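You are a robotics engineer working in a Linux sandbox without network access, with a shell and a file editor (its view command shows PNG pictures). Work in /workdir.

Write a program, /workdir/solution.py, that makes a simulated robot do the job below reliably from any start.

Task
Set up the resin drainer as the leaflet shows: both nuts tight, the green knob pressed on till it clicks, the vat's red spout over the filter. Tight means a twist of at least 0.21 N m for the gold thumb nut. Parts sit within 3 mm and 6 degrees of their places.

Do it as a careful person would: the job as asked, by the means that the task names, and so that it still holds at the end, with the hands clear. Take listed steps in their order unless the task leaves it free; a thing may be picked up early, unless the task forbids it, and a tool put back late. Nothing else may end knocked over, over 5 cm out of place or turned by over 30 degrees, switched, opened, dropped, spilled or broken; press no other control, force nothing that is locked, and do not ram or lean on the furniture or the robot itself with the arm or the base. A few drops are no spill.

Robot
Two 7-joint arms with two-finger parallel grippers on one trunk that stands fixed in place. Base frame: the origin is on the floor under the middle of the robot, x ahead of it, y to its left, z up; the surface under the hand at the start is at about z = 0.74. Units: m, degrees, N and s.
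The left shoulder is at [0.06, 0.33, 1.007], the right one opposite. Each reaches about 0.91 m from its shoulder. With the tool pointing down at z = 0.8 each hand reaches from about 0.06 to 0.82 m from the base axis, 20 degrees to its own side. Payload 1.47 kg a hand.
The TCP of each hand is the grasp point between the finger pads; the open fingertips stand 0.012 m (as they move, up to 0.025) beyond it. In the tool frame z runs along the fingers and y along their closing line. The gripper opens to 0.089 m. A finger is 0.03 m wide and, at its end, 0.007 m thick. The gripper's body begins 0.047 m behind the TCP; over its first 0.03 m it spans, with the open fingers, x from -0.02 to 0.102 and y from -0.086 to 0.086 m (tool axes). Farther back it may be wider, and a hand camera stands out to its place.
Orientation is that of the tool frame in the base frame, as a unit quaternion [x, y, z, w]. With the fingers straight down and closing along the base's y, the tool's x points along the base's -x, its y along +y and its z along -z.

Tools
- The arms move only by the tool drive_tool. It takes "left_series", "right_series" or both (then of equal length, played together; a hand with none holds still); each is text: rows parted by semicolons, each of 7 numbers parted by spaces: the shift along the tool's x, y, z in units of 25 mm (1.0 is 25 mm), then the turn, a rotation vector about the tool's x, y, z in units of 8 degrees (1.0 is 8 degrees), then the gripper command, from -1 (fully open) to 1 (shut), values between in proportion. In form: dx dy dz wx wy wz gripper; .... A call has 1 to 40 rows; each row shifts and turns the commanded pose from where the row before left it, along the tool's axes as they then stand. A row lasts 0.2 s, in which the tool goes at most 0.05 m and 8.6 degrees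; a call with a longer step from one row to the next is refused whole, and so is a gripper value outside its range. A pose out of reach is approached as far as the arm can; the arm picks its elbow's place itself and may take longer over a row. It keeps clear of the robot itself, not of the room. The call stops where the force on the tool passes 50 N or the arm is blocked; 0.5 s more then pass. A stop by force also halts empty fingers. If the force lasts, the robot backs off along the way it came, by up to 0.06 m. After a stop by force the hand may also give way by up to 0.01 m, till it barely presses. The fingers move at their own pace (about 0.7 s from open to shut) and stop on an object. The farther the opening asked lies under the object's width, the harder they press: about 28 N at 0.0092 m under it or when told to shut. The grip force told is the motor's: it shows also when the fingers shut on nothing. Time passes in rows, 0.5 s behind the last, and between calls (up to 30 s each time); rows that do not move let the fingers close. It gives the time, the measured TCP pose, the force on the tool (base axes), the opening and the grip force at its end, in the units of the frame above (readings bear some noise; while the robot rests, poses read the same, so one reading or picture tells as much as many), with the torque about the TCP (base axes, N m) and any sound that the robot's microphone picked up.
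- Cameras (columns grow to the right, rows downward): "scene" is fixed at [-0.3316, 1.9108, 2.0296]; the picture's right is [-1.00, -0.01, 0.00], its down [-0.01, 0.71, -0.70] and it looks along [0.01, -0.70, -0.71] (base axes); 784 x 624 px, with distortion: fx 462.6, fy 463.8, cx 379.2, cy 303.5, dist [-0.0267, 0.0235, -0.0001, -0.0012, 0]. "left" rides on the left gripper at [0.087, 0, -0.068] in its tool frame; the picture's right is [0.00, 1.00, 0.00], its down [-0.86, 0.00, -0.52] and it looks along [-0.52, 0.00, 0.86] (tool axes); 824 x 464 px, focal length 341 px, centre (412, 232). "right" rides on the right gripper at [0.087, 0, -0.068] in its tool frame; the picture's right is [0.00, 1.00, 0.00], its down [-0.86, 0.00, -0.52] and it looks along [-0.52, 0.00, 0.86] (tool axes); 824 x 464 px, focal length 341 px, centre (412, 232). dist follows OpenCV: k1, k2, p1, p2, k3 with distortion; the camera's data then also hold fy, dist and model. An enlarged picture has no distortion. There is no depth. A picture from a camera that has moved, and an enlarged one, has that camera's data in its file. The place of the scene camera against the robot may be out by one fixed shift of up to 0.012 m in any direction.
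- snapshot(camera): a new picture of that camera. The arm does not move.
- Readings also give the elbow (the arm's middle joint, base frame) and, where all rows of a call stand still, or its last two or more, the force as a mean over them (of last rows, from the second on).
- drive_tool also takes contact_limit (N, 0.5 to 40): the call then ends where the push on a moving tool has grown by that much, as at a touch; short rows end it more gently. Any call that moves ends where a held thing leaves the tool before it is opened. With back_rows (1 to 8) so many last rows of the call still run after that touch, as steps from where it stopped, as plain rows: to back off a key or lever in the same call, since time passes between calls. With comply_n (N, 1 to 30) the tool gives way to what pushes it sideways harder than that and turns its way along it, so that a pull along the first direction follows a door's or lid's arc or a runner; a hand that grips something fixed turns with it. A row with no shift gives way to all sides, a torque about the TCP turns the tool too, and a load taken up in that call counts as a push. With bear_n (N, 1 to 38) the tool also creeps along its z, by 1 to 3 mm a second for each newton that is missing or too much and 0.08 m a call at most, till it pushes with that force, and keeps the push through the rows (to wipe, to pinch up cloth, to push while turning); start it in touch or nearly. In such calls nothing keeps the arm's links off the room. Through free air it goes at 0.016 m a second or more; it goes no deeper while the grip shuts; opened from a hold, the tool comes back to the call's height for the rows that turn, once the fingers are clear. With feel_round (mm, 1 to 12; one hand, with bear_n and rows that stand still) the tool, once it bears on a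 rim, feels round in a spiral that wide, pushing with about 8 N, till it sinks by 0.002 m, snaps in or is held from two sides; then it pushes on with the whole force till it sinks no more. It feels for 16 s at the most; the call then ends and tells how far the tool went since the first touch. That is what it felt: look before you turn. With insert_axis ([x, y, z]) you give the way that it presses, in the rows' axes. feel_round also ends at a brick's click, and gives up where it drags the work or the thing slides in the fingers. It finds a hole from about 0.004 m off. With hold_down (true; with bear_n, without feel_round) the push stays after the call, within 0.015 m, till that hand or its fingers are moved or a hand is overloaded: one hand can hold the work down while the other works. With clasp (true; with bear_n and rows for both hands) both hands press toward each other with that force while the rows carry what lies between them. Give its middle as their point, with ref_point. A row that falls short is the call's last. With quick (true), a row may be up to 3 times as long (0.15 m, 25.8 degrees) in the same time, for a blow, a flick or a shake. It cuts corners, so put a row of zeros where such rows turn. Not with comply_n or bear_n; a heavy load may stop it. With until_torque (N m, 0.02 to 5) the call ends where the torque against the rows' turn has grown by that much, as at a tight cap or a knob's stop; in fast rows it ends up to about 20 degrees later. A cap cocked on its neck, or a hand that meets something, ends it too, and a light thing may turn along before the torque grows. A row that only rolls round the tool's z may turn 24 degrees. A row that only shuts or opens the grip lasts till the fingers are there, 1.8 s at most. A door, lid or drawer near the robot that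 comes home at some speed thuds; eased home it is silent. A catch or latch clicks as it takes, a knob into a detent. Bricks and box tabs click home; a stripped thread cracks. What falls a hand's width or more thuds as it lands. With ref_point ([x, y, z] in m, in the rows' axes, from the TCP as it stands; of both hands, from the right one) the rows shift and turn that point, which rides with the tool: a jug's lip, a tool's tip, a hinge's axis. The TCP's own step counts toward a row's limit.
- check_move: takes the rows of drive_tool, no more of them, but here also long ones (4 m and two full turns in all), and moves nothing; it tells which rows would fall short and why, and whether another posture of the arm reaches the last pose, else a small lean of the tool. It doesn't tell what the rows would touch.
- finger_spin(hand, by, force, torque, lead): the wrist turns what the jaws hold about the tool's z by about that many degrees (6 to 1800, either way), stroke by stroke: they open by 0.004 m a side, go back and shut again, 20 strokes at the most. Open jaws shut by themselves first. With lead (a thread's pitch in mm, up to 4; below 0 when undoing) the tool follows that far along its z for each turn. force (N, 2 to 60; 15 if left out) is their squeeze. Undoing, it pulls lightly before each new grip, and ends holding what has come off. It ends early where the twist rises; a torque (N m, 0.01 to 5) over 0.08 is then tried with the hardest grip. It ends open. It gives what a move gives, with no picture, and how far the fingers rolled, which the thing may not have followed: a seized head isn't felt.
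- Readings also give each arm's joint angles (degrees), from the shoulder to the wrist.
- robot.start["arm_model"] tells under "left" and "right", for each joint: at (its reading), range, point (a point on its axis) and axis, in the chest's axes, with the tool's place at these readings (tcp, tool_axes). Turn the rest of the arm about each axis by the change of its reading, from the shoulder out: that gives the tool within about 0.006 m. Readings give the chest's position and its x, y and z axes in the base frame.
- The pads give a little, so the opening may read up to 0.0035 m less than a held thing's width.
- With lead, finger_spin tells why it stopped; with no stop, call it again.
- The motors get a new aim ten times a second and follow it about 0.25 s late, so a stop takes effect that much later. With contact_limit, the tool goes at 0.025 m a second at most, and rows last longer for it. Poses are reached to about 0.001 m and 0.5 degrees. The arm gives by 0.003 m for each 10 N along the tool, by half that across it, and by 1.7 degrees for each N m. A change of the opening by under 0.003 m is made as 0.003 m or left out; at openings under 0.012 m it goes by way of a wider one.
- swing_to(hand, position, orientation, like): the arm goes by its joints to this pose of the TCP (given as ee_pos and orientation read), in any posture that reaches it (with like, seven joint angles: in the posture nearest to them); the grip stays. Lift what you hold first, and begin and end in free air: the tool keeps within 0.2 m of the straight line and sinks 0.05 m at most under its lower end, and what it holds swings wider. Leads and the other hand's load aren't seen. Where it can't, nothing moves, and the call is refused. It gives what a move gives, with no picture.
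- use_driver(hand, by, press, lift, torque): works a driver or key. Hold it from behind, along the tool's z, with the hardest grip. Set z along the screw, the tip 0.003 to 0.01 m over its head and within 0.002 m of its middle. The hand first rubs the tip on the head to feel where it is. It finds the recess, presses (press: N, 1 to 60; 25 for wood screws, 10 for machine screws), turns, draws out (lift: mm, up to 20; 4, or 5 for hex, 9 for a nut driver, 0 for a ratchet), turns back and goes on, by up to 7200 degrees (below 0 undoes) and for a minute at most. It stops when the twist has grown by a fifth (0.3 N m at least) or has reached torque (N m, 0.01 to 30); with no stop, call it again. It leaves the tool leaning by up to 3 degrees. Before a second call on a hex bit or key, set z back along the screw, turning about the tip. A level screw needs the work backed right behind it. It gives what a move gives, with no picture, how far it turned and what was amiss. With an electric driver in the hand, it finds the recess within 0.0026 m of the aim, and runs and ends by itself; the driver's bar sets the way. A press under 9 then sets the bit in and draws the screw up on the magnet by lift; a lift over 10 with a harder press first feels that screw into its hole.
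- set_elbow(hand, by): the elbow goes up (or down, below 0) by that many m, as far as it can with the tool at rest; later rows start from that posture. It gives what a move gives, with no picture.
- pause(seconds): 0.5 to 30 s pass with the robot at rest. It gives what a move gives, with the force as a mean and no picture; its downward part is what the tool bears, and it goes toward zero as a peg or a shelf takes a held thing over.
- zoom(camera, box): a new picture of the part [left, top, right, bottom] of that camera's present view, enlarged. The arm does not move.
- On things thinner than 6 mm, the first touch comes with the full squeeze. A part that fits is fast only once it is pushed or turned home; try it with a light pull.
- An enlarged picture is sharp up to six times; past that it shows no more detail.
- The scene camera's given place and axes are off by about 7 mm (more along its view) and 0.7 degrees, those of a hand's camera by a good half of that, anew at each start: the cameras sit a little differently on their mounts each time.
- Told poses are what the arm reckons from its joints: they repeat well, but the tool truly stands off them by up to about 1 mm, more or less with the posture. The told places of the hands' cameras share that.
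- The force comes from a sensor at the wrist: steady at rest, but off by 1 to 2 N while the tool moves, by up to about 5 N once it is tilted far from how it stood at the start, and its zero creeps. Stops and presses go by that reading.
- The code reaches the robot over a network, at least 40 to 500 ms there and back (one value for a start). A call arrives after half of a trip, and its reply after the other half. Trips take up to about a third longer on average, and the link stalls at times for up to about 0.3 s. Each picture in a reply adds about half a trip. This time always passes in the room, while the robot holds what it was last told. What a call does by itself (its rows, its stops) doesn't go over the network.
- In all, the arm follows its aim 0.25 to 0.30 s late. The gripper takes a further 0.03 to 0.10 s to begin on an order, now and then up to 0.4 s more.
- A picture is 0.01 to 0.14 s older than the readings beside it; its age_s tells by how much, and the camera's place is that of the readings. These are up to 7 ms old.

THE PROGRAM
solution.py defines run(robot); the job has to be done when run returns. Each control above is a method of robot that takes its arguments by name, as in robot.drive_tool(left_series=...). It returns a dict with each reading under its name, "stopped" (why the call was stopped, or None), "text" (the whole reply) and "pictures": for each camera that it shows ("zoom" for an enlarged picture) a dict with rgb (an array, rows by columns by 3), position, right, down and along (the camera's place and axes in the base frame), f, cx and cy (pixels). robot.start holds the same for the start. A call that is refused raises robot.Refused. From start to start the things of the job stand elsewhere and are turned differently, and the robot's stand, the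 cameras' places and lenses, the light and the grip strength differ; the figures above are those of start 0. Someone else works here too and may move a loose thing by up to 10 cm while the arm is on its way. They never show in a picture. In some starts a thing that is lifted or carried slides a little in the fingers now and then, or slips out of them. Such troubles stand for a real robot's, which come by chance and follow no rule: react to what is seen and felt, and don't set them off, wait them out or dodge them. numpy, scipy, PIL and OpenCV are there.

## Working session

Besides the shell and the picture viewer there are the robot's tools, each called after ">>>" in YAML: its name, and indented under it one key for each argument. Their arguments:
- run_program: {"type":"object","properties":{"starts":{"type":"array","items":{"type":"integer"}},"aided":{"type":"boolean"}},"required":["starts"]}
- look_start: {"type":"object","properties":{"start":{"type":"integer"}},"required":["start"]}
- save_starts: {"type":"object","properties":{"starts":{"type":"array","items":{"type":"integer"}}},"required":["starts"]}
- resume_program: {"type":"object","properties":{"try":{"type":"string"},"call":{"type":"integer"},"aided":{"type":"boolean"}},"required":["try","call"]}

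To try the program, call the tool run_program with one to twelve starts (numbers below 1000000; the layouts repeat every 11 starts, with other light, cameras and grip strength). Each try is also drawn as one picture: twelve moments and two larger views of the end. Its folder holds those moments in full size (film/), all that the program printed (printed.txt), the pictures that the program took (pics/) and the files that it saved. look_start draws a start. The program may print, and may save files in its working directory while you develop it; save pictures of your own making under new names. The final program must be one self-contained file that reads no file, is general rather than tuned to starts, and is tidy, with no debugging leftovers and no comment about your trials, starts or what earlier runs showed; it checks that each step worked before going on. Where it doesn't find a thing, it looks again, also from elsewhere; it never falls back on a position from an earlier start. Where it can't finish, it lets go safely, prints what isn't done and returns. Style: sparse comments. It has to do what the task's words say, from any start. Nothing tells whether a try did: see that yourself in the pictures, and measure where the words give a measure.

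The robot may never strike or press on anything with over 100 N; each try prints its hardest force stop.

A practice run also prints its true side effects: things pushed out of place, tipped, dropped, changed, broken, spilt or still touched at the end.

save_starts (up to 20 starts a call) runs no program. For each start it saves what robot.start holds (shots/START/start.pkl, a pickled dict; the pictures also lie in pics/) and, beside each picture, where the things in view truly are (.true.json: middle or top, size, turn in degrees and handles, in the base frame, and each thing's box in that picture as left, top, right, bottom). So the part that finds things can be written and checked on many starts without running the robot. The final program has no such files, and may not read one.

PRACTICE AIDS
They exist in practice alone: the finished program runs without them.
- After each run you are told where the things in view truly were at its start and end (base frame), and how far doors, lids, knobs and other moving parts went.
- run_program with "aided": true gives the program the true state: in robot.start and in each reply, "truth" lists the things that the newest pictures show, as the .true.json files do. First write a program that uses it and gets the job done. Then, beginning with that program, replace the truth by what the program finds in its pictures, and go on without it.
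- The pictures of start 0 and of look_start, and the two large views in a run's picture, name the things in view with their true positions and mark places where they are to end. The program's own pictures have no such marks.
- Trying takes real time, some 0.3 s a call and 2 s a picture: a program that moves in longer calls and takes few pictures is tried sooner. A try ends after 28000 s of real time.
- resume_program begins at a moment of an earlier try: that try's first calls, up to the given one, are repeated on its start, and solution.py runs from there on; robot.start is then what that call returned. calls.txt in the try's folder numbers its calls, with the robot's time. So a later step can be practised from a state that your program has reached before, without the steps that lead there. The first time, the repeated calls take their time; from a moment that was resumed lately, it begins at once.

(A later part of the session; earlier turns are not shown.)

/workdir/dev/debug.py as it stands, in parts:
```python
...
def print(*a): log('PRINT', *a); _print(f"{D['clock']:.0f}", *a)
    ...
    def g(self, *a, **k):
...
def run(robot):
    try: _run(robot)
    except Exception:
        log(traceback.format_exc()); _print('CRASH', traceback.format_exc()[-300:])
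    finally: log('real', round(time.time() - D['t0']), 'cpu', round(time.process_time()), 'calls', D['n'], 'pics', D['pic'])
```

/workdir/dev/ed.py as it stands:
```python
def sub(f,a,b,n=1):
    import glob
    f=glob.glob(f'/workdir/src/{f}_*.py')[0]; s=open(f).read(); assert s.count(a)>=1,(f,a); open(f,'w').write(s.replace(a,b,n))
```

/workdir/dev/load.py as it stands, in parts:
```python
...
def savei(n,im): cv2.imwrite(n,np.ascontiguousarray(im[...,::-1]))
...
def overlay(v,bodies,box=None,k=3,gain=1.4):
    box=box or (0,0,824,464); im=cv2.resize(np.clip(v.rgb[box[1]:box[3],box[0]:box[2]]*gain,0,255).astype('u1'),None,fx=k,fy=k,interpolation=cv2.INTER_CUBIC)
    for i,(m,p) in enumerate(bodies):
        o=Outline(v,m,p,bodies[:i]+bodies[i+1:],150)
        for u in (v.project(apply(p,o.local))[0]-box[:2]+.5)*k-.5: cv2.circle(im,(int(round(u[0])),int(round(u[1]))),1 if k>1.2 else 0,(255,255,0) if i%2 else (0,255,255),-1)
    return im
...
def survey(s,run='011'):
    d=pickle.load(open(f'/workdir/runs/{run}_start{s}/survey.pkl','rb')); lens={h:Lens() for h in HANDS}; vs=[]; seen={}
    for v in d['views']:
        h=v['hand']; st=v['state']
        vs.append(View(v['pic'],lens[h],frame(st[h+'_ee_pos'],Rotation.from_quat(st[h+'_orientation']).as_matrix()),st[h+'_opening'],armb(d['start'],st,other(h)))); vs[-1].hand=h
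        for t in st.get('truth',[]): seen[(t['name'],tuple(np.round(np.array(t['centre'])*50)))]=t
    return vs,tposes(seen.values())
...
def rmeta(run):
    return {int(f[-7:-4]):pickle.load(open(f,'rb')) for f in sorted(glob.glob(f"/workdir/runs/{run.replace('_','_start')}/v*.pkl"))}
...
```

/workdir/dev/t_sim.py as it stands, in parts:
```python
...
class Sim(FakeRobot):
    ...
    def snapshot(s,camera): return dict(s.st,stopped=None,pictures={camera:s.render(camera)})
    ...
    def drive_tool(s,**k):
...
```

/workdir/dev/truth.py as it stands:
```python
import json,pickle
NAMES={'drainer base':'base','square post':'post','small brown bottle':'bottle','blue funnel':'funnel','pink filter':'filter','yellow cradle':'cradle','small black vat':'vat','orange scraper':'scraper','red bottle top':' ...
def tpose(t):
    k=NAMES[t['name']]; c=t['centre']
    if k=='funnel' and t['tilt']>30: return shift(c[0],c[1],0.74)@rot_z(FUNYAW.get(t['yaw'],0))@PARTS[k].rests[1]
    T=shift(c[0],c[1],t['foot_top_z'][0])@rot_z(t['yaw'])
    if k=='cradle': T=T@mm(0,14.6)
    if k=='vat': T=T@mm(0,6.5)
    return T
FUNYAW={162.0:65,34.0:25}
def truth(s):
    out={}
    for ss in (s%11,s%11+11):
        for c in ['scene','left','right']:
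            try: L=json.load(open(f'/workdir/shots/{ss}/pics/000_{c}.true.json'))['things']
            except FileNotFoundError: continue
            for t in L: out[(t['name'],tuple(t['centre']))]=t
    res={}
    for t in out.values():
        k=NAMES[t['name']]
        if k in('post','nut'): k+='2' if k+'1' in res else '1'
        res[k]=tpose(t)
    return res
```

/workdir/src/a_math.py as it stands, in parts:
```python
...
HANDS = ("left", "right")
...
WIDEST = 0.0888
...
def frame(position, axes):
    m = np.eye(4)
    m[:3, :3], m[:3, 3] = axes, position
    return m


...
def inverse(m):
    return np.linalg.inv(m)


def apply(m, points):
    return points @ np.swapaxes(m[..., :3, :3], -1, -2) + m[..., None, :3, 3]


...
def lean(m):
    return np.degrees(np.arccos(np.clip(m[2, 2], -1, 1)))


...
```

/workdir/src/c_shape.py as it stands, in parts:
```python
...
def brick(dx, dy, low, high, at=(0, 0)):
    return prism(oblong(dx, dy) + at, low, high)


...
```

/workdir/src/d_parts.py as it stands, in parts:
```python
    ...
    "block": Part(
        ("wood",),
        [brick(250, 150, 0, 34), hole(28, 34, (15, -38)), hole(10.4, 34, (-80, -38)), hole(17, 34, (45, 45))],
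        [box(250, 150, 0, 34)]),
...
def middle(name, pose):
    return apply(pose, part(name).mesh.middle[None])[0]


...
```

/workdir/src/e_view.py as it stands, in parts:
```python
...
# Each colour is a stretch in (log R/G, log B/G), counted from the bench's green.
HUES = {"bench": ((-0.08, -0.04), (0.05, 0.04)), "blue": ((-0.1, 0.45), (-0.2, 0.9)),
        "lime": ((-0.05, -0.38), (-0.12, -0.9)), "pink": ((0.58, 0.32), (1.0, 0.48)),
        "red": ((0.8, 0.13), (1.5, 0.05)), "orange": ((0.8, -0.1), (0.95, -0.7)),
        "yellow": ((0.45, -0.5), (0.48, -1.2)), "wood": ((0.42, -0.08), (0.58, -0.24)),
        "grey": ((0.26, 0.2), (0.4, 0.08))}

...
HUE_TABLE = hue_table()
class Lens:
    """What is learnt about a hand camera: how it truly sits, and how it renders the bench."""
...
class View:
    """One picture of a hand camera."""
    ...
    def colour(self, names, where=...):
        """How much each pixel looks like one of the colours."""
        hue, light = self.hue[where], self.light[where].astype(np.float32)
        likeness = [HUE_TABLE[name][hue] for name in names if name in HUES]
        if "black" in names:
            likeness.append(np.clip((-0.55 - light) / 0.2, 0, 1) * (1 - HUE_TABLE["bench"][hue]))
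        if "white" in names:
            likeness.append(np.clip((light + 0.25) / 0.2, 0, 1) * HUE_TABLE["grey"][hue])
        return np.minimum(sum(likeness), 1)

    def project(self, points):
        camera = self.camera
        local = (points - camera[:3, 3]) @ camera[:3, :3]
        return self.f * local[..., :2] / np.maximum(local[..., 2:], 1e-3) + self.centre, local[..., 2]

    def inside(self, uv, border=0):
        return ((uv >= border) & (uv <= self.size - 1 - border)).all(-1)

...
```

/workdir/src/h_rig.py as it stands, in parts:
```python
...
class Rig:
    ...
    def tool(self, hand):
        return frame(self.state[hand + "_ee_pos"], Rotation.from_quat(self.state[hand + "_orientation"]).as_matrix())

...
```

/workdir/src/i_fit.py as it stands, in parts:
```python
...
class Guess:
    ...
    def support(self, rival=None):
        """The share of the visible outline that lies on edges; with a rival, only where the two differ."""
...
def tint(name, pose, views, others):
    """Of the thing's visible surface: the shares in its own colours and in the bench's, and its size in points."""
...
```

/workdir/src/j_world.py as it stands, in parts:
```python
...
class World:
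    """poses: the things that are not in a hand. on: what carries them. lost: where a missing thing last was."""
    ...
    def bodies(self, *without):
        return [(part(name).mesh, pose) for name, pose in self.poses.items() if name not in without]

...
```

```bash
cd /workdir && cat > /tmp/e.py <<'E'
exec(open('/workdir/dev/ed.py').read())
sub('e','''"blue": ((-0.1, 0.45), (-0.2, 0.9)),''','''"blue": ((0.08, 0.38), (-0.2, 0.9)),''')
sub('e','''"pink": ((0.58, 0.32), (1.0, 0.48)),
        "red": ((0.8, 0.13), (1.5, 0.05))''','''"pink": ((0.58, 0.24), (0.95, 0.38)),
        "red": ((0.88, 0.11), (1.5, 0.05))''')
sub('e','''"yellow": ((0.45, -0.5), (0.48, -1.2)), "wood": ((0.42, -0.08), (0.58, -0.24)),
        "grey": ((0.26, 0.2), (0.4, 0.08))}''','''"yellow": ((0.5, -0.4), (0.48, -1.2)), "wood": ((0.44, -0.07), (0.58, -0.2)),
        "grey": ((0.26, 0.2), (0.4, 0.08)), "cream": ((0.33, 0.04), (0.38, -0.04))}''')
sub('e','''np.clip((light + 0.25) / 0.2, 0, 1) * HUE_TABLE["grey"][hue])''','''np.clip((light + 0.25) / 0.2, 0, 1) * HUE_TABLE["grey"][hue] + HUE_TABLE["cream"][hue])''')
sub('d','''("wood",),
        [brick(250''','''("wood", "cream"),
        [brick(250''')
E
python3 /tmp/e.py; cat >> dev/load.py <<'E'
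def rsurvey(run,n=9):
    folder=f"/workdir/runs/{run.replace('_','_start')}"; lens={h:Lens() for h in HANDS}; vs=[]
    allp=sorted((x for x in glob.glob(f"{folder}/pics/*.png") if 'scene' not in x),key=lambda x:(int(x.split('/')[-1].split('_')[0]),x))
    M=rmeta(run); n=min(M)-1
    mount={d['hand']:inverse(d['tool'])@d['told'] for d in M.values()}
    for f in allp[:n]:
        j=json.load(open(f[:-3]+'json')); h=f.split('_')[-1][:-4]; pic=dict(j,rgb=cv2.imread(f)[...,::-1].copy())
        cam=frame(j['position'],np.column_stack([j['right'],j['down'],j['along']])); tool=cam@inverse(mount[h]); tool[:3,:3]=Rotation.from_matrix(tool[:3,:3]).as_matrix()
        v=View(pic,lens[h],tool,WIDEST,np.zeros((0,4))); v.hand=h; vs.append(v)
    return vs
E
cat > /tmp/t.py <<'E'
exec(open('/workdir/dev/load.py').read())
vs=rsurvey('013_4'); w=World()
J=World.judge
def judge(s,g,views):
    r=J(s,g,views)
    if g.name=='cap': print(middle('cap',g.pose),round(lean(g.pose)),round(r,2),round(g.support(),2),[len(o.local) for o in g.outlines],np.round(tint('cap',g.pose,views,s.bodies('cap')),2))
    return r
World.judge=judge
w.survey(vs)
ims=[]
for v in vs:
    uv,z=v.project(np.array([0.753,0.488,0.749]))
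    if z>0 and v.inside(uv,5): u=np.clip(uv,40,v.size-41).astype(int); ims.append(overlay(v,w.bodies('leaflet'),(u[0]-40,u[1]-40,u[0]+40,u[1]+40),4))
savei('/tmp/m.png',np.hstack(ims))
E
OMP_NUM_THREADS=1 python3 /tmp/t.py
```

```text
[ 0.745 -0.436  0.749] 0 0.11 0.32 [35, 42, 42] [  0.     0.31 157.  ]
[ 0.676 -0.43   0.749] 0 0.13 0.43 [44, 22, 39] [  0.    0.3 137. ]
[ 0.67  -0.065  0.749] 0 0.23 0.57 [45, 38, 41, 16, 34, 41, 43, 49] [  0.     0.01 407.  ]
[0.754 0.488 0.749] 0 0.95 0.75 [12, 8] [ 0.51  0.   20.  ]
[ 0.445 -0.077  0.749] 0 0.13 0.22 [48, 41, 34, 28, 25, 25, 32] [  0.     0.02 302.  ]
[ 0.417 -0.159  0.749] 0 0.17 0.38 [41, 28, 15, 27, 28] [  0.   0. 147.]
```

View /tmp/m.png

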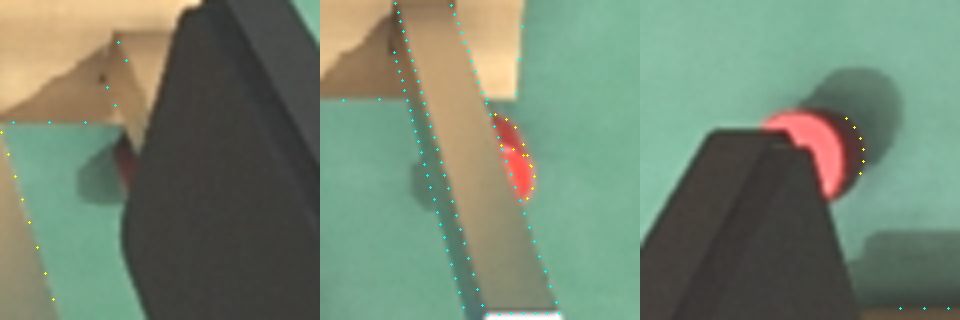

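```bash
cd /workdir && python3 dev/lg.py 013_4 655 686 -a -m | grep -v refit | cut -c1-150; python3 dev/lg.py 013_4 810 818 -a -m | grep -v refit| cut -c1-150;  python3 dev/lg.py 013_7 606 616 -a -m | grep -v refit| cut -c1-150; python3 dev/lg.py 013_7 740 756 -a -m | grep "< circle"| cut -c1-150; python3 dev/lg.py 013_0 985 1010 -a -m | grep -v refit| cut -c1-150
```

```text
 658.4 #497 drive l 16 {'until_torque': 0.12} p [470.9 150.6 955.8] F [0.2 1.4 2.5] M [0.11 -0.1 0.04] w 28.1 27.9 [16 -3 7 122 0 61 -157]
 658.4 < circle -270.1 False twist 0.040
 659.4 #498 drive l 1 p [471. 150.8 954.7] F [-0.6 0.4 0.2] M [-0.09 -0.11 0.01] w 37.1 0.0 q
 663.2 #499 drive l 16 p [471.2 150.4 954.8] F [-0.2 0.3 0.0] M [-0.06 -0.04 0.01] w 37.1 0.1 q
 663.2 < circle 270.6 False twist 0.010
 664.3 #501 drive l 1 p [471.2 150.6 954.9] F [-0.5 0.0 -0.1] M [-0.02 -0.09 0.02] w 37.1 0.1 q
 665.5 #502 drive l 1 p [471.4 151.2 954.8] F [-0.7 0.3 0.2] M [-0.04 -0.12 0.02] w 28.1 27.6 q
 670.2 #503 drive l 16 {'until_torque': 0.12} p [471.1 151.3 953.9] F [-0.7 0.1 0.1] M [-0.01 -0.11 0.02] w 28.1 27.6 [16 -3 7 123 0 60 -157] STOP16 
 670.2 < circle -269.9 True twist 0.020
 670.2 < tighten (0.0 0.0)
 671.2 #504 drive l 1 p [471.1 151.3 953.9] F [-0.4 0.1 0.0] M [-0.03 -0.1 0.03] w 36.8 0.1 q
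 674.8 #505 drive l 15 p [471.2 150.8 953.8] F [-0.2 0.1 0.1] M [-0.04 -0.05 0.02] w 37.1 0.1 q
 674.8 < circle 270.2 False twist 0.020
 675.9 #507 drive l 1 p [471.3 150.4 953.6] F [-0.4 0.4 -0.2] M [-0.08 -0.09 0.03] w 37.1 0.0 q
 676.9 #508 drive l 1 p [471.2 151.4 953.7] F [0.2 -0.4 -0.1] M [-0.06 -0.09 0.02] w 28.1 28.4 q
 677.9 #509 drive l 16 {'until_torque': 0.12} p [471.1 151.2 953.7] F [-1.1 -0.1 0.4] M [-0.06 -0.11 0.01] w 27.5 28.7 [9 -3 14 123 0 61 108] STOP2 
 677.9 < circle -5.4 True twist 0.010
 679.5 #510 drive l 5 p [471.5 151.5 953.7] F [-0.5 0.2 0.1] M [-0.05 -0.11 0.1] w 27.3 27.9 q
 679.5 < circle -7.9 False twist 0.100
 681.1 #511 drive l 5 p [471.6 151.9 953.6] F [-0.1 0.1 -0.2] M [-0.08 -0.11 0.24] w 27.3 28.1 q
 681.1 < circle -8.0 False twist 0.240
 682.3 #512 drive l 3 p [471.3 151.6 953.7] F [0.6 0.4 0.3] M [-0.07 -0.09 0.31] w 27.3 27.2 q
 682.3 < circle -3.8 False twist 0.310
 682.3 < tighten (np.float64(-19.718283212230205) np.float64(0.2993434041806988))
 683.6 #513 drive l 1 p [471.4 151.7 953.6] F [-0.5 0.5 0.2] M [-0.09 -0.12 0.01] w 37.1 0.1 q
 685.2 #514 drive l 5 p [ 471.2 151.3 1004.3] F [-0.3 0.3 0.2] M [-0.05 -0.09 0.03] w 37.1 0.1 q
 685.2 > install ==== nut2
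 685.2 > fetch nut2 r g2(-15) 1.1+0.4=1.6 to [0.65 0.11]
 810.4 #590 drive l 17 p [649.8 105.2 953.3] F [-0.2 0.0 -0.4] M [-0.02 -0.05 0.03] w 37.1 0.0 q
 810.4 < circle 300.6 False twist 0.030
 811.5 #592 drive l 1 p [648.7 105.8 954.2] F [-0.5 0.0 0.0] M [-0.01 -0.08 0.03] w 37.1 0.1 q
 812.7 #593 drive l 1 p [649.1 105.6 954.4] F [-0.3 0.3 -0.1] M [-0.07 -0.05 0.03] w 27.3 27.9 q
 814.3 #594 drive l 17 {'until_torque': 0.12} p [649. 105.7 954.1] F [0.0 -0.1 -0.2] M [-0.03 -0.11 -0.1] w 27.3 27.7 [14 33 10 74 -6 73 78] STOP6 
 814.3 < circle -65.1 True twist -0.100
 815.9 #595 drive l 5 p [649.1 105.9 954. ] F [-0.3 -0.2 0.3] M [0.01 -0.04 0.35] w 27.3 27.7 q
 815.9 < circle -7.3 False twist 0.350
 815.9 < tighten (np.float64(-7.333766295932435) np.float64(0.45022464126463724))
 817.0 #596 drive l 1 p [649.1 105.9 954. ] F [-0.3 0.3 0.2] M [-0.06 -0.08 0.03] w 37.1 0.2 q
 608.1 #437 drive r 17 p [502.6 24.2 955. ] F [0.6 -0.8 -0.2] M [0.11 0.09 0.0] w 37.1 0.1 q
 608.1 < circle 300.2 False twist 0.001
 609.2 #439 drive r 1 p [503.5 22.5 954.7] F [0.5 -0.4 -0.3] M [0.06 0.06 0.01] w 37.1 0.1 q
 610.2 #440 drive r 1 p [503.4 22.8 954.9] F [0.7 -1.0 0.1] M [-0.02 0.02 0.0] w 27.2 27.6 q
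 611.9 #441 drive r 17 {'until_torque': 0.12} p [503.2 22.9 954.9] F [-1.0 -0.3 0.1] M [0.1 0.06 -0.21] w 27.2 28.2 [40 19 -2 94 1 66 -76] STOP6 
 611.9 < circle -65.4 True twist -0.210
 613.5 #442 drive r 5 p [504.1 23.3 954.7] F [1.0 -0.3 -0.2] M [0.1 0.11 0.39] w 27.2 27.7 q
 613.5 < circle -7.2 False twist 0.390
 613.5 < tighten (np.float64(-7.1528972068697385) np.float64(0.6003835905609365))
 614.5 #443 drive r 1 p [503.8 23. 954.6] F [0.8 -0.7 0.0] M [0.11 0.11 0.01] w 37.6 0.0 q
 742.7 < circle 300.3 False twist 0.010
 746.3 < circle -52.2 True twist 0.000
 748.0 < circle -7.7 False twist 0.111
 749.2 < circle -4.0 False twist 0.121
 750.4 < circle -4.2 False twist 0.071
 752.0 < circle -7.5 False twist 0.189
 753.3 < circle -4.0 False twist 0.260
 754.5 < circle -4.0 False twist 0.317
 985.6 #659 drive r 1 p [678.9 -55. 964. ] F [-0.5 -1.1 -0.3] M [0.16 -0.06 -0.05] w 37.2 0.1 q
 986.9 #660 drive r 1 p [679. -55.1 963.8] F [-0.3 -1.1 -0.3] M [0.15 -0.02 -0.04] w 28.0 27.7 q
 994.6 #661 drive r 25 {'until_torque': 0.12} p [677.2 -52.4 963.5] F [-1.6 -1.0 -0.9] M [0.15 -0.3 0.1] w 28.0 27.6 [40 39 -19 67 -2 69 65] STOP23 
 994.6 < circle -143.4 True twist 0.103
 996.4 #662 drive r 5 p [677. -51.9 963.4] F [-2.3 -1.1 -0.7] M [0.17 -0.34 0.15] w 28.0 27.6 q
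 996.4 < circle -7.9 False twist 0.155
 998.3 #663 drive r 5 p [677.3 -51.6 963.3] F [-2.9 -1.0 -0.8] M [0.17 -0.36 0.15] w 28.0 27.6 q
 998.3 < circle -7.9 False twist 0.156
1000.2 #664 drive r 5 p [677.4 -51.1 963.3] F [-2.5 -1.4 -0.7] M [0.17 -0.31 0.15] w 28.0 28.0 q
1000.2 < circle -7.9 False twist 0.157
1001.7 #665 drive r 3 p [677.6 -51.1 963.2] F [-2.7 -1.1 -0.9] M [0.19 -0.33 0.15] w 28.0 27.7 q
1001.7 < circle -5.4 False twist 0.157
1001.7 < tighten (np.float64(-29.128216300516357) np.float64(0.05409748599941086))
1003.0 #666 drive r 1 p [677.6 -51.1 963.3] F [-2.5 -1.3 -0.8] M [0.2 -0.35 0.13] w 37.2 0.0 q
1008.9 #667 drive r 25 p [679.4 -57.2 963.3] F [-0.6 -0.9 -0.6] M [0.14 -0.08 -0.04] w 37.2 0.1 q
1008.9 < circle 172.3 False twist -0.043
```

```bash
cd /workdir && cat src/g_plan.py src/f_clear.py; sed -n 1,200p src/b_kin.py | grep -n "def \|\"\"\""
```

```text
# ---------------------------------------------------------------- planning

HOME = np.array([15.0, -25.0, 0.0, 120.0, 0.0, 80.0, 0.0])


class Stroke:
    """A straight move to or from a working pose, with the jaws' opening and what they hold."""

    def __init__(self, world=(0, 0, 0), back=0.0, opening=WIDEST, load=None, cost=0.0):
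        self.world, self.back, self.opening, self.load, self.cost = np.array(world, float), back, opening, load, cost

    def poses(self, working, share):
        return shift(*self.world * share) @ working @ shift(0, 0, -self.back * share)

    def shares(self, step):
        return np.linspace(0, 1, int((np.linalg.norm(self.world) + self.back) / step) + 2)


class Way:
    """How one hand comes to a working pose and leaves it."""

    def __init__(self, hand, index, pose, come, go, joints, cost, blockers):
        self.hand, self.index, self.pose, self.come, self.go = hand, index, pose, come, go
        self.joints, self.cost, self.blockers = joints, cost, blockers
        self.grip = None


class Planner:
    """Plans for one hand among the things as they stand now."""

    def __init__(self, rig, hand, room, poses, mate=None):
        self.hand, self.chain, self.now = hand, rig.chain[hand], rig.joints(hand)
        self.things = {name: Obstacle(part(name).solids, pose) for name, pose in poses.items()}
        self.things["room"] = Obstacle(room)
        self.trunk = trunk(rig.chain.values())
        self.mate = rig.balls(other(hand), mate, 3)

    def gaps(self, balls, skip=()):
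        return {name: thing.gaps(balls) for name, thing in self.things.items() if name not in skip}

    def touching(self, name, pose, within):
        return [known for known, gap in self.gaps(skin_balls(name, pose)[None], [name]).items() if gap[0] < within]

    def own_gap(self, arm, hand):
        """Gap of an arm and its hand to the rest of the robot."""
        both = np.concatenate([arm[:, 1:], hand], 1)
        return np.minimum.reduce([self.trunk.gaps(both), ball_gaps(both, self.mate) - 0.02,
                                  ball_gaps(hand, arm[:, :5])])

    def hand_gaps(self, poses, stroke, work, touched):
        """Gaps of the gripper and its load along a stroke; the fingers may reach round the work."""
        along = np.stack([stroke.poses(poses, share) for share in stroke.shares(0.012)], 1)
        balls = gripper_balls(stroke.opening)
        gaps = self.gaps(carried(along, balls).reshape(len(poses), -1, 4), [work])
        if stroke.load is not None:
            swept = carried(along[:, ::2], stroke.load).reshape(len(poses), -1, 4)
            for name, gap in self.gaps(swept, ["room", work, *touched]).items():
                gaps[name] = np.minimum(gaps[name], gap)
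        elif work in self.things:
            gaps[work] = self.things[work].gaps(carried(along, balls).reshape(len(poses), -1, 4)) + 0.0075
        return gaps

    def posture_cost(self, q, travel):
        elbow = self.chain.links(q)[1][:, 2, 3] - self.chain.shoulder[2]
        return (np.maximum(0, 30 - self.chain.room(q)) / 25 + np.maximum(0, 55 - q[:, 3]) / 30
                + np.maximum(0, 0.1 - elbow) * 4 + np.abs(q - HOME)[:, :6].sum(1) / 700
                + travel * np.abs(q - self.now).max(1) / 250)

    def way(self, poses, come, go, work=None, touched=(), movable=(), travel=1.0, costs=0.0):
        """The best way to one of the poses, or None. Things in movable may stand in it, at a price."""
        def price(gaps):
            total = np.zeros(len(next(iter(gaps.values()))))
            for name, gap in gaps.items():
                total += np.where(gap < 0, 4.0 if name in movable else np.inf, 0)
            near = [gap for name, gap in gaps.items() if name not in ("room", work, *touched)]
            return total + np.clip(1 - np.min(near, axis=0, initial=1) / 0.015, 0, 1)

        index = np.flatnonzero(np.linalg.norm(poses[:, :3, 3] - self.chain.shoulder, axis=1) < 0.91)
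        if not len(index):
            return None
        inward, outward = (self.hand_gaps(poses[index], stroke, work, touched) for stroke in (come, go))
        gaps = {name: np.minimum(inward.get(name, 1), outward.get(name, 1)) for name in {*inward, *outward}}
        cost = price(gaps) + (np.zeros(len(poses)) + costs)[index]
        free = np.flatnonzero(np.isfinite(cost))
        if not len(free):
            return None
        k, q = self.chain.solve(poses[index[free]], step=7.0, margin=10.0)
        k = free[k]
        cost = cost[k] + self.posture_cost(q, travel)
        order = np.argsort(cost)
        for batch in np.split(order, [40, 200, 800, 2400])[:4]:
            if not len(batch):
                break
            working, total = poses[index[k[batch]]], cost[batch]
            arms, ends, sound = [], [], np.ones(len(batch), bool)
            for stroke in (come, go):
                at = q[batch]
                for share in stroke.shares(0.03):
                    at, left = self.chain.follow(at, stroke.poses(working, share), 3 if share else 0)
                    links = self.chain.links(at)
                    arms.append(arm_balls(links))
                    sound &= (left < 5e-4) & (self.chain.room(at) > 8) & (at[:, 3] > 29)
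                    sound &= self.own_gap(arms[-1], carried(links[3], gripper_balls(stroke.opening)[:14])) > 0.005
                ends.append(at)
            arm_gaps = {name: gap - 0.004 for name, gap in self.gaps(np.concatenate(arms, 1)).items()}
            total = np.where(sound, total + price(arm_gaps), np.inf)
            best = total.argmin()
            if np.isfinite(total[best]):
                j = k[batch[best]]
                blockers = {name for name in movable if name in gaps and min(gaps[name][j], arm_gaps[name][best]) < 0}
                return Way(self.hand, index[j], working[best], come, go, ends[0][best],
                           total[best] + come.cost + go.cost, blockers)
        return None

    def sweep(self, centre, grip, work):
        """The way to where the hand can turn a gripped thing farthest clockwise about the upright, and that angle."""
        step, stroke = 7.5, Stroke(back=0.05, opening=grip.loose)
        poses = centre @ rot_z(-np.arange(0, 360, step)) @ grip.pose
        free = np.min(list(self.hand_gaps(poses, stroke, work, ()).values()), axis=0) > -0.0005
        k, q = self.chain.solve(poses, step=7.0, margin=13.0)
        k, q = k[free[k]], q[free[k]]
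        alive, at, sweeps = np.arange(len(k)), q.copy(), np.zeros(len(k))
        for count in range(45):
            index, left = (k[alive] + count) % len(poses), 0.0
            if grip.tilt:
                at, left = self.chain.follow(at, poses[index], 2)
            else:
                at[:, 6] += step * self.chain.sign[6] * (count > 0)
            sound = free[index] & (left < 5e-4) & (self.chain.room(at) > 12) & (at[:, 3] > 36)
            if count % 3 == 0 and sound.any():
                links = self.chain.links(at)
                sound &= self.own_gap(arm_balls(links), carried(links[3], gripper_balls(grip.loose)[:14])) > 0.005
                sound &= np.min(list(self.gaps(arm_balls(links)).values()), axis=0) > 0.004
            alive, at = alive[sound], at[sound]
            sweeps[alive] = count * step
            if not len(alive):
                break
        if not len(k) or sweeps.max() < 40:
            return None, 0
        cost = self.posture_cost(q, 0.5)
        for j in np.argsort(cost + 300 / np.maximum(sweeps, 1))[:20]:
            at, left = q[j:j + 1], 0.0
            for share in stroke.shares(0.02):
                at, left = self.chain.follow(at, stroke.poses(poses[k[j:j + 1]], share), 3)
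            if left[0] < 5e-4 and self.chain.room(at[0]) > 8 and sweeps[j] >= 40:
                return Way(self.hand, k[j], poses[k[j]], stroke, stroke, at[0], cost[j], set()), sweeps[j]
        return None, 0

    def clearance(self, q, opening, load):
        """Least gap of the whole arm at each posture."""
        links = self.chain.links(q)
        arm, balls = arm_balls(links), gripper_balls(opening)
        hand = carried(links[3], balls if load is None else np.concatenate([balls, load[::2]]))
        own = self.own_gap(arm, np.concatenate([hand[:, :14], hand[:, 14::6]], 1))
        return np.minimum(np.min(list(self.gaps(np.concatenate([arm, hand], 1)).values()), axis=0), own + 0.02)

    def route(self, goal, opening, load, seed=0):
        """Postures that lead to goal along free straight lines in joint space, or None."""
        ends = np.array([self.now, goal])
        end_tools, end_gaps = self.chain.tool(ends), self.clearance(ends, opening, load)

        def free(a, b):
            q = a + (b - a) * np.linspace(0, 1, int(np.linalg.norm(b - a) / 1.2) + 2)[:, None]
            for some in (q[::8], q):
                tools = self.chain.tool(some)[:, :3, 3]
                away = np.linalg.norm(tools[:, None] - end_tools[:, :3, 3], axis=2)
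                needed = np.minimum(0.028, (np.minimum(end_gaps, 0.012) - 0.002 + 0.15 * away).min(1))
                if (self.clearance(some, opening, load) < needed).any():
                    return False
            return True

        rng, nodes, known = np.random.default_rng(seed), ends, {}
        for attempt in range(7):
            if attempt:
                more = self.detours(ends, end_tools, attempt, rng)
                nodes = np.concatenate([nodes, more[self.clearance(more, opening, load) > 0.028]])
            length = np.abs(nodes[:, None] - nodes).max(2) + 0.3 * np.linalg.norm(nodes[:, None] - nodes, axis=2) + 45
            for _ in range(40):
                for (i, j), good in known.items():
                    length[i, j] = length[j, i] = length[i, j] if good else np.inf
                before = dijkstra(length, indices=1, return_predecessors=True)[1]
                if before[0] < 0:
                    break
                path = [0]
                while path[-1] != 1:
                    path.append(before[path[-1]])
                for leg in zip(path, path[1:]):
                    if leg not in known:
                        known[leg] = free(*nodes[list(leg)])
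                    if not known[leg]:
                        break
                else:
                    return nodes[path[1:]]
        return None

    def detours(self, ends, tools, attempt, rng):
        """Postures to go by: the ends raised and drawn in, then more and more scattered ones."""
        share = rng.random((12 * attempt, 1))
        q = np.concatenate([np.repeat(ends, 8, axis=0), ends[0] * (1 - share) + ends[1] * share])
        q[16:] += rng.normal(0, 8 * (attempt - 1), q[16:].shape)
        start = self.chain.tool(q)
        inward = unit((self.chain.shoulder - start[:, :3, 3]) * [1, 1, 0])
        step = inward * rng.uniform(0, 0.07 * attempt, (len(q), 1)) + Z * rng.uniform(0.03, 0.2, (len(q), 1))
        step[16:, 2] = np.maximum(0, BENCH + rng.uniform(0.25, 0.5, len(q) - 16) - start[16:, 2, 3])
        for share in np.linspace(0.25, 1, 4):
            q = self.chain.follow(q, shift(*step.T * share) @ start, 2)[0]
        return q[(self.chain.room(q) > 10) & (q[:, 3] > 35)]
# ---------------------------------------------------------------- clearance

def gripper_balls(opening):
    """Balls (x, y, z, radius) round the gripper in the tool frame, with the margin each needs."""
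    w, tip = opening * 500, fingertip(opening) * 1000
    knee = np.array([np.interp(w, (0, 13.5, 29, 44.5), v) for v in ((41, 54, 66, 76), (-48, -52, -62, -73))])
    balls = [(x, y, z, 29) for x in (-4, 12) for y in (-28, 0, 28) for z in (-72,)]
    balls += [(0, y, z, 44) for y in (-16, 16) for z in (-100, -130)]
    balls += [(-42, 0, -103, 27), (50, 0, -112, 22), (70, 0, -100, 20), (90, 0, -86, 29)]
    for s in (1, -1):
        balls += [(x, s * (w + 3.5), tip - 3.5, 5) for x in (-11.5, -4, 4, 11.5)]
        balls += [(x, s * (w + 6.5), tip - z, 8.5) for x in (-9, 0, 9) for z in (15, 26, 37)]
        for t in (0, 1 / 3, 2 / 3, 1):
            y, z = (1 - t) * np.array([w + 8, tip - 50]) + t * knee
            balls.append((0, s * y, z, 15))
        balls.append((0, s * (knee[0] + 35) / 2, knee[1] / 2 - 45, 18))
    return np.array(balls) / 1000


ARM_BALLS = [np.array(balls) / 1000 for balls in (
    [(0, 0, 110, 80), (10, 0, 200, 75), (52, 0, 293, 95)],
    [(-55, 0, 50, 80), (-77, 0, 130, 65), (-77, 0, 200, 65), (-77, 0, 270, 75), (-77, 0, 342, 80)],
    [(-45, 0, 0, 65), (-76, 0, -25, 55), (-76, 0, 30, 55), (-76, 0, 80, 50)])]


def carried(poses, balls):
    """The balls, put at each of the poses."""
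    centres = apply(poses, balls[:, :3])
    return np.concatenate([centres, np.broadcast_to(balls[:, 3:], centres.shape[:-1] + (1,))], -1)


def arm_balls(links):
    return np.concatenate([carried(link, balls) for link, balls in zip(links, ARM_BALLS)], -2)


def ball_gaps(a, b):
    """Least gap between two sets of balls, for each leading index."""
    d = np.linalg.norm(a[..., :, None, :3] - b[..., None, :, :3], axis=-1)
    return (d - a[..., :, None, 3] - b[..., None, :, 3]).min((-1, -2))


class Obstacle:
    FAR = 0.04

    def __init__(self, solids, pose=np.eye(4)):
        self.solids = [(inverse(pose @ at), size) for at, size in solids]
        signs = np.array(np.meshgrid(*[(-1, 1)] * 3)).reshape(3, -1).T
        corners = np.concatenate([apply(pose @ at, signs * size[:3]) for at, size in solids])
        self.low, self.high = corners.min(0) - self.FAR, corners.max(0) + self.FAR

    def gaps(self, balls):
        """Least gap to each set of balls (sets by balls by 4), up to FAR."""
        near = np.ones(balls.shape[:2], bool)
        for k in range(3):
            near &= (balls[..., k] + balls[..., 3] > self.low[k]) & (balls[..., k] - balls[..., 3] < self.high[k])
        out = np.full(near.shape, self.FAR)
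        near_balls = balls[near]
        least = np.full(len(near_balls), self.FAR)
        for into, size in self.solids if len(near_balls) else ():
            x, y, z = (np.abs(apply(into, near_balls[:, :3])) - size[:3] + [size[3], size[3], 0]).T
            side = np.hypot(np.maximum(x, 0), np.maximum(y, 0)) + np.minimum(np.maximum(x, y), 0) - size[3]
            d = np.hypot(np.maximum(side, 0), np.maximum(z, 0)) + np.minimum(np.maximum(side, z), 0)
            least = np.minimum(least, d - near_balls[:, 3])
        out[near] = least
        return out.min(1)


def trunk(chains):
    """The robot's own stand."""
    solids = [drum(90, 0, 1420, (-50, 0)), box(300, 200, 1350, 1650, (0, 0)), box(260, 860, 560, 760, (30, 0))]
    return Obstacle(solids + [drum(80, 700, 1080, chain.shoulder[:2] * 1000) for chain in chains])
4:    """A Z-Y-Z shoulder, an offset elbow and an offset wrist, measured from the arm model."""
6:    def __init__(self, model, chest):
23:    def links(self, q):
24:        """Frames of upper arm, forearm, wrist and tool."""
31:    def tool(self, q):
34:    def room(self, q):
37:    def solve(self, poses, step=6.0, margin=8.0):
38:        """All postures for the poses, by a sweep of the last joint: (pose index, joints)."""
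70:    def follow(self, q, poses, rounds=4):
71:        """Least joint motion to nearby poses, as the arm does it: (joints, what is left in m)."""
```

```bash
cd /workdir && cp solution.py bak/sol_013.py; for a in "4 360 366" "4 507 513" "4 556 561" "7 291 297" "0 434 439"; do set -- $a; echo "== $a"; awk -v a=$2 -v b=$3 '$2>=a && $2<=b' runs/013_start$1/calls.txt | tr '\n' ';'; echo; python3 dev/lg.py 013_$1 $2 $3 -a | grep "#" | cut -c1-90; done
cat > solution.py <<'E'
import numpy as np
from scipy.spatial.transform import Rotation
def run(robot):
    s = dict(robot.start); h = 'left' if s['left_grasp_force'] > 10 else 'right'
    w = s[h + '_opening']; g = float(np.clip(1 - 2 * (w - 0.015) / 0.0888, -1, 1))
    p0 = np.array(s[h + '_ee_pos']); R0 = Rotation.from_quat(s[h + '_orientation']); D = 0.05 if 0.05 < w < 0.06 else 0.03
    def pose(): return np.array(s[h + '_ee_pos']), Rotation.from_quat(s[h + '_orientation'])
    def go(tag, goal, n, rest=0, **o):
        p, R = pose(); d = R.inv().apply(goal - p) / n / 0.025; t = np.degrees((R.inv() * R0).as_rotvec()) / n / 8
        rows = [f"{d[0]:.4f} {d[1]:.4f} {d[2]:.4f} {t[0]:.4f} {t[1]:.4f} {t[2]:.4f} {g:.3f}"] * n + [f"0 0 0 0 0 0 {g:.3f}"] * rest
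        try: r = robot.drive_tool(**{h + '_series': ';'.join(rows)}, **o)
        except robot.Refused as e: print(tag, 'refused', e); return
        s.update(r); p, R = pose()
        if tag: print(tag, round(r['clock'], 1), ((p - p0) * 1000).round(1), np.degrees((R * R0.inv()).as_rotvec()).round(1), r[h + '_ft_force'], r[h + '_moment'], (r['stopped'] or '')[:160], r.get('heard') or '')
        return r
    down = np.array([0, 0, -1.0]); n = int(D / 0.0016)
    go('plain3', p0 + down * D, n, contact_limit=3); go('', p0, 10); go('', p0, 1)
    go('comply', p0 + down * D, n, contact_limit=8, comply_n=1.5); go('', pose()[0] * [1, 1, 0] + p0 * [0, 0, 1], 10); go('', p0, 1); go('', p0, 1)
    go('plain3', p0 + down * D, n, contact_limit=3)
    p, R = pose(); ax = R.inv().apply(down).tolist()
    try:
        r = robot.drive_tool(**{h + '_series': ';'.join([f"0 0 0 0 0 0 {g:.3f}"] * 2)}, bear_n=6, feel_round=4, insert_axis=ax); s.update(r); p, R = pose()
        print('feel', round(r['clock'], 1), ((p - p0) * 1000).round(1), np.degrees((R * R0.inv()).as_rotvec()).round(1), r[h + '_ft_force'], r['stopped'], r['text'][:420])
    except robot.Refused as e: print('feel refused', e)
    t = robot.snapshot(camera=h)['truth']
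    print([(x['name'][-7:], x['centre'], x['tilt']) for x in t if np.linalg.norm(np.array(x['centre']) - p) < 0.06])
E
```

```text
== 4 360 366
263 360.1 s zoom;264 361.1 s drive_tool;265 362.1 s drive_tool;266 362.2 s zoom;267 363.3 s drive_tool;268 365.3 s drive_tool;
 361.1 #264 drive l 1 p [637.8 27.4 939.4] F [0.2 0.3 0.4] w 41.5 28.2 q
 362.1 #265 drive l 2 {5} p [637.7 27.2 931.7] F [0.0 0.1 0.4] w 41.5 27.8 q
 363.3 #267 drive l 1 p [637.7 27.5 930.8] F [-0.1 -0.2 0.7] w 41.5 27.9 q
 365.3 #268 drive l 6 {5} p [637.6 27.5 927.8] F [-0.2 -0.1 1.1] w 41.5 27.9 STOP6 
== 4 507 513
392 507.1 s drive_tool;393 507.2 s snapshot;394 508.2 s drive_tool;395 509.3 s drive_tool;396 509.4 s snapshot;397 510.4 s drive_tool;398 512.1 s drive_tool;
 507.1 #392 drive l 3 {5} p [567.4 158.4 973.2] F [-0.8 -0.1 -1.3] w 69.9 27.3 q
 508.2 #394 drive l 1 p [567.8 160.5 981.2] F [-0.4 0.3 -1.4] w 69.9 28.2 q
 509.3 #395 drive l 2 {5} p [566.4 159.9 972.9] F [-0.2 0.1 -1.5] w 69.9 28.5 q
 510.4 #397 drive l 1 p [567.5 160.6 971.3] F [-0.4 0.1 -1.5] w 69.9 27.6 q
 512.1 #398 drive l 5 {5} p [567.4 161. 968.4] F [-0.4 -0.1 -0.4] w 69.9 27.8 STOP5 
== 4 556 561
437 557.8 s drive_tool;438 557.9 s zoom;439 559.0 s drive_tool;440 560.8 s drive_tool;
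 557.8 #437 drive r 3 {5} p [471.2 151.2 972.3] F [0.3 -0.2 0.0] w 27.3 27.2 q
 559.0 #439 drive r 1 p [470.3 151.1 970. ] F [0.1 0.1 -0.2] w 27.3 28.0 q
 560.8 #440 drive r 5 {5} p [471.5 151.3 967.5] F [0.1 0.0 0.5] w 27.3 27.8 STOP5 
== 7 291 297
210 291.9 s drive_tool;211 292.0 s zoom;212 293.0 s drive_tool;213 294.7 s drive_tool;214 296.3 s drive_tool;
 291.9 #210 drive l 3 {5} p [ 635.6 -137.8 1001.5] F [-0.3 -0.1 -0.4] w 52.5 24.6 q
 293.0 #212 drive l 1 p [ 636. -138.7 999.2] F [0.1 0.1 0.0] w 52.5 23.8 q
 294.7 #213 drive l 5 {5} p [ 635.5 -140.2 992.1] F [0.1 0.0 -0.6] w 52.5 24.2 q
 296.3 #214 drive l 30 {5} p [ 635. -140.3 983.6] F [-0.5 0.2 0.0] w 52.5 24.4 STOP5 
== 0 434 439
275 435.2 s drive_tool;276 435.5 s zoom;277 436.9 s drive_tool;278 439.0 s drive_tool;
 435.2 #275 drive l 3 {5} p [476.2 -10.7 887.3] F [-0.4 0.1 -0.9] w 31.6 28.2 q
 436.9 #277 drive l 1 p [476.2 -10.3 885.7] F [-0.2 0.3 -0.8] w 31.6 28.0 q
 439.0 #278 drive l 6 {5} p [475.5 -10.2 880.3] F [-0.1 0.2 -0.9] w 31.6 28.2 STOP6 
```

```bash
cd /workdir && ls && wc -l src/*.py && cat solution.py && ls tries 2>/dev/null | head -50
```

```text
__pycache__
bak
dev
pics
runs
shots
solution.py
src
start0
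   108 src/a_math.py
    87 src/b_kin.py
   105 src/c_shape.py
   214 src/d_parts.py
   199 src/e_view.py
    71 src/f_clear.py
   207 src/g_plan.py
   120 src/h_rig.py
   192 src/i_fit.py
   212 src/j_world.py
   169 src/k_tactics.py
   279 src/l_worker.py
   180 src/m_job.py
  2143 total
import numpy as np
from scipy.spatial.transform import Rotation
def run(robot):
    s = dict(robot.start); h = 'left' if s['left_grasp_force'] > 10 else 'right'
    w = s[h + '_opening']; g = float(np.clip(1 - 2 * (w - 0.015) / 0.0888, -1, 1))
    p0 = np.array(s[h + '_ee_pos']); R0 = Rotation.from_quat(s[h + '_orientation']); D = 0.05 if 0.05 < w < 0.06 else 0.03
    def pose(): return np.array(s[h + '_ee_pos']), Rotation.from_quat(s[h + '_orientation'])
    def go(tag, goal, n, rest=0, **o):
        p, R = pose(); d = R.inv().apply(goal - p) / n / 0.025; t = np.degrees((R.inv() * R0).as_rotvec()) / n / 8
        rows = [f"{d[0]:.4f} {d[1]:.4f} {d[2]:.4f} {t[0]:.4f} {t[1]:.4f} {t[2]:.4f} {g:.3f}"] * n + [f"0 0 0 0 0 0 {g:.3f}"] * rest
        try: r = robot.drive_tool(**{h + '_series': ';'.join(rows)}, **o)
        except robot.Refused as e: print(tag, 'refused', e); return
        s.update(r); p, R = pose()
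        if tag: print(tag, round(r['clock'], 1), ((p - p0) * 1000).round(1), np.degrees((R * R0.inv()).as_rotvec()).round(1), r[h + '_ft_force'], r[h + '_moment'], (r['stopped'] or '')[:160], r.get('heard') or '')
        return r
    down = np.array([0, 0, -1.0]); n = int(D / 0.0016)
    go('plain3', p0 + down * D, n, contact_limit=3); go('', p0, 10); go('', p0, 1)
    go('comply', p0 + down * D, n, contact_limit=8, comply_n=1.5); go('', pose()[0] * [1, 1, 0] + p0 * [0, 0, 1], 10); go('', p0, 1); go('', p0, 1)
    go('plain3', p0 + down * D, n, contact_limit=3)
    p, R = pose(); ax = R.inv().apply(down).tolist()
    try:
        r = robot.drive_tool(**{h + '_series': ';'.join([f"0 0 0 0 0 0 {g:.3f}"] * 2)}, bear_n=6, feel_round=4, insert_axis=ax); s.update(r); p, R = pose()
        print('feel', round(r['clock'], 1), ((p - p0) * 1000).round(1), np.degrees((R * R0.inv()).as_rotvec()).round(1), r[h + '_ft_force'], r['stopped'], r['text'][:420])
    except robot.Refused as e: print('feel refused', e)
    t = robot.snapshot(camera=h)['truth']
    print([(x['name'][-7:], x['centre'], x['tilt']) for x in t if np.linalg.norm(np.array(x['centre']) - p) < 0.06])
```

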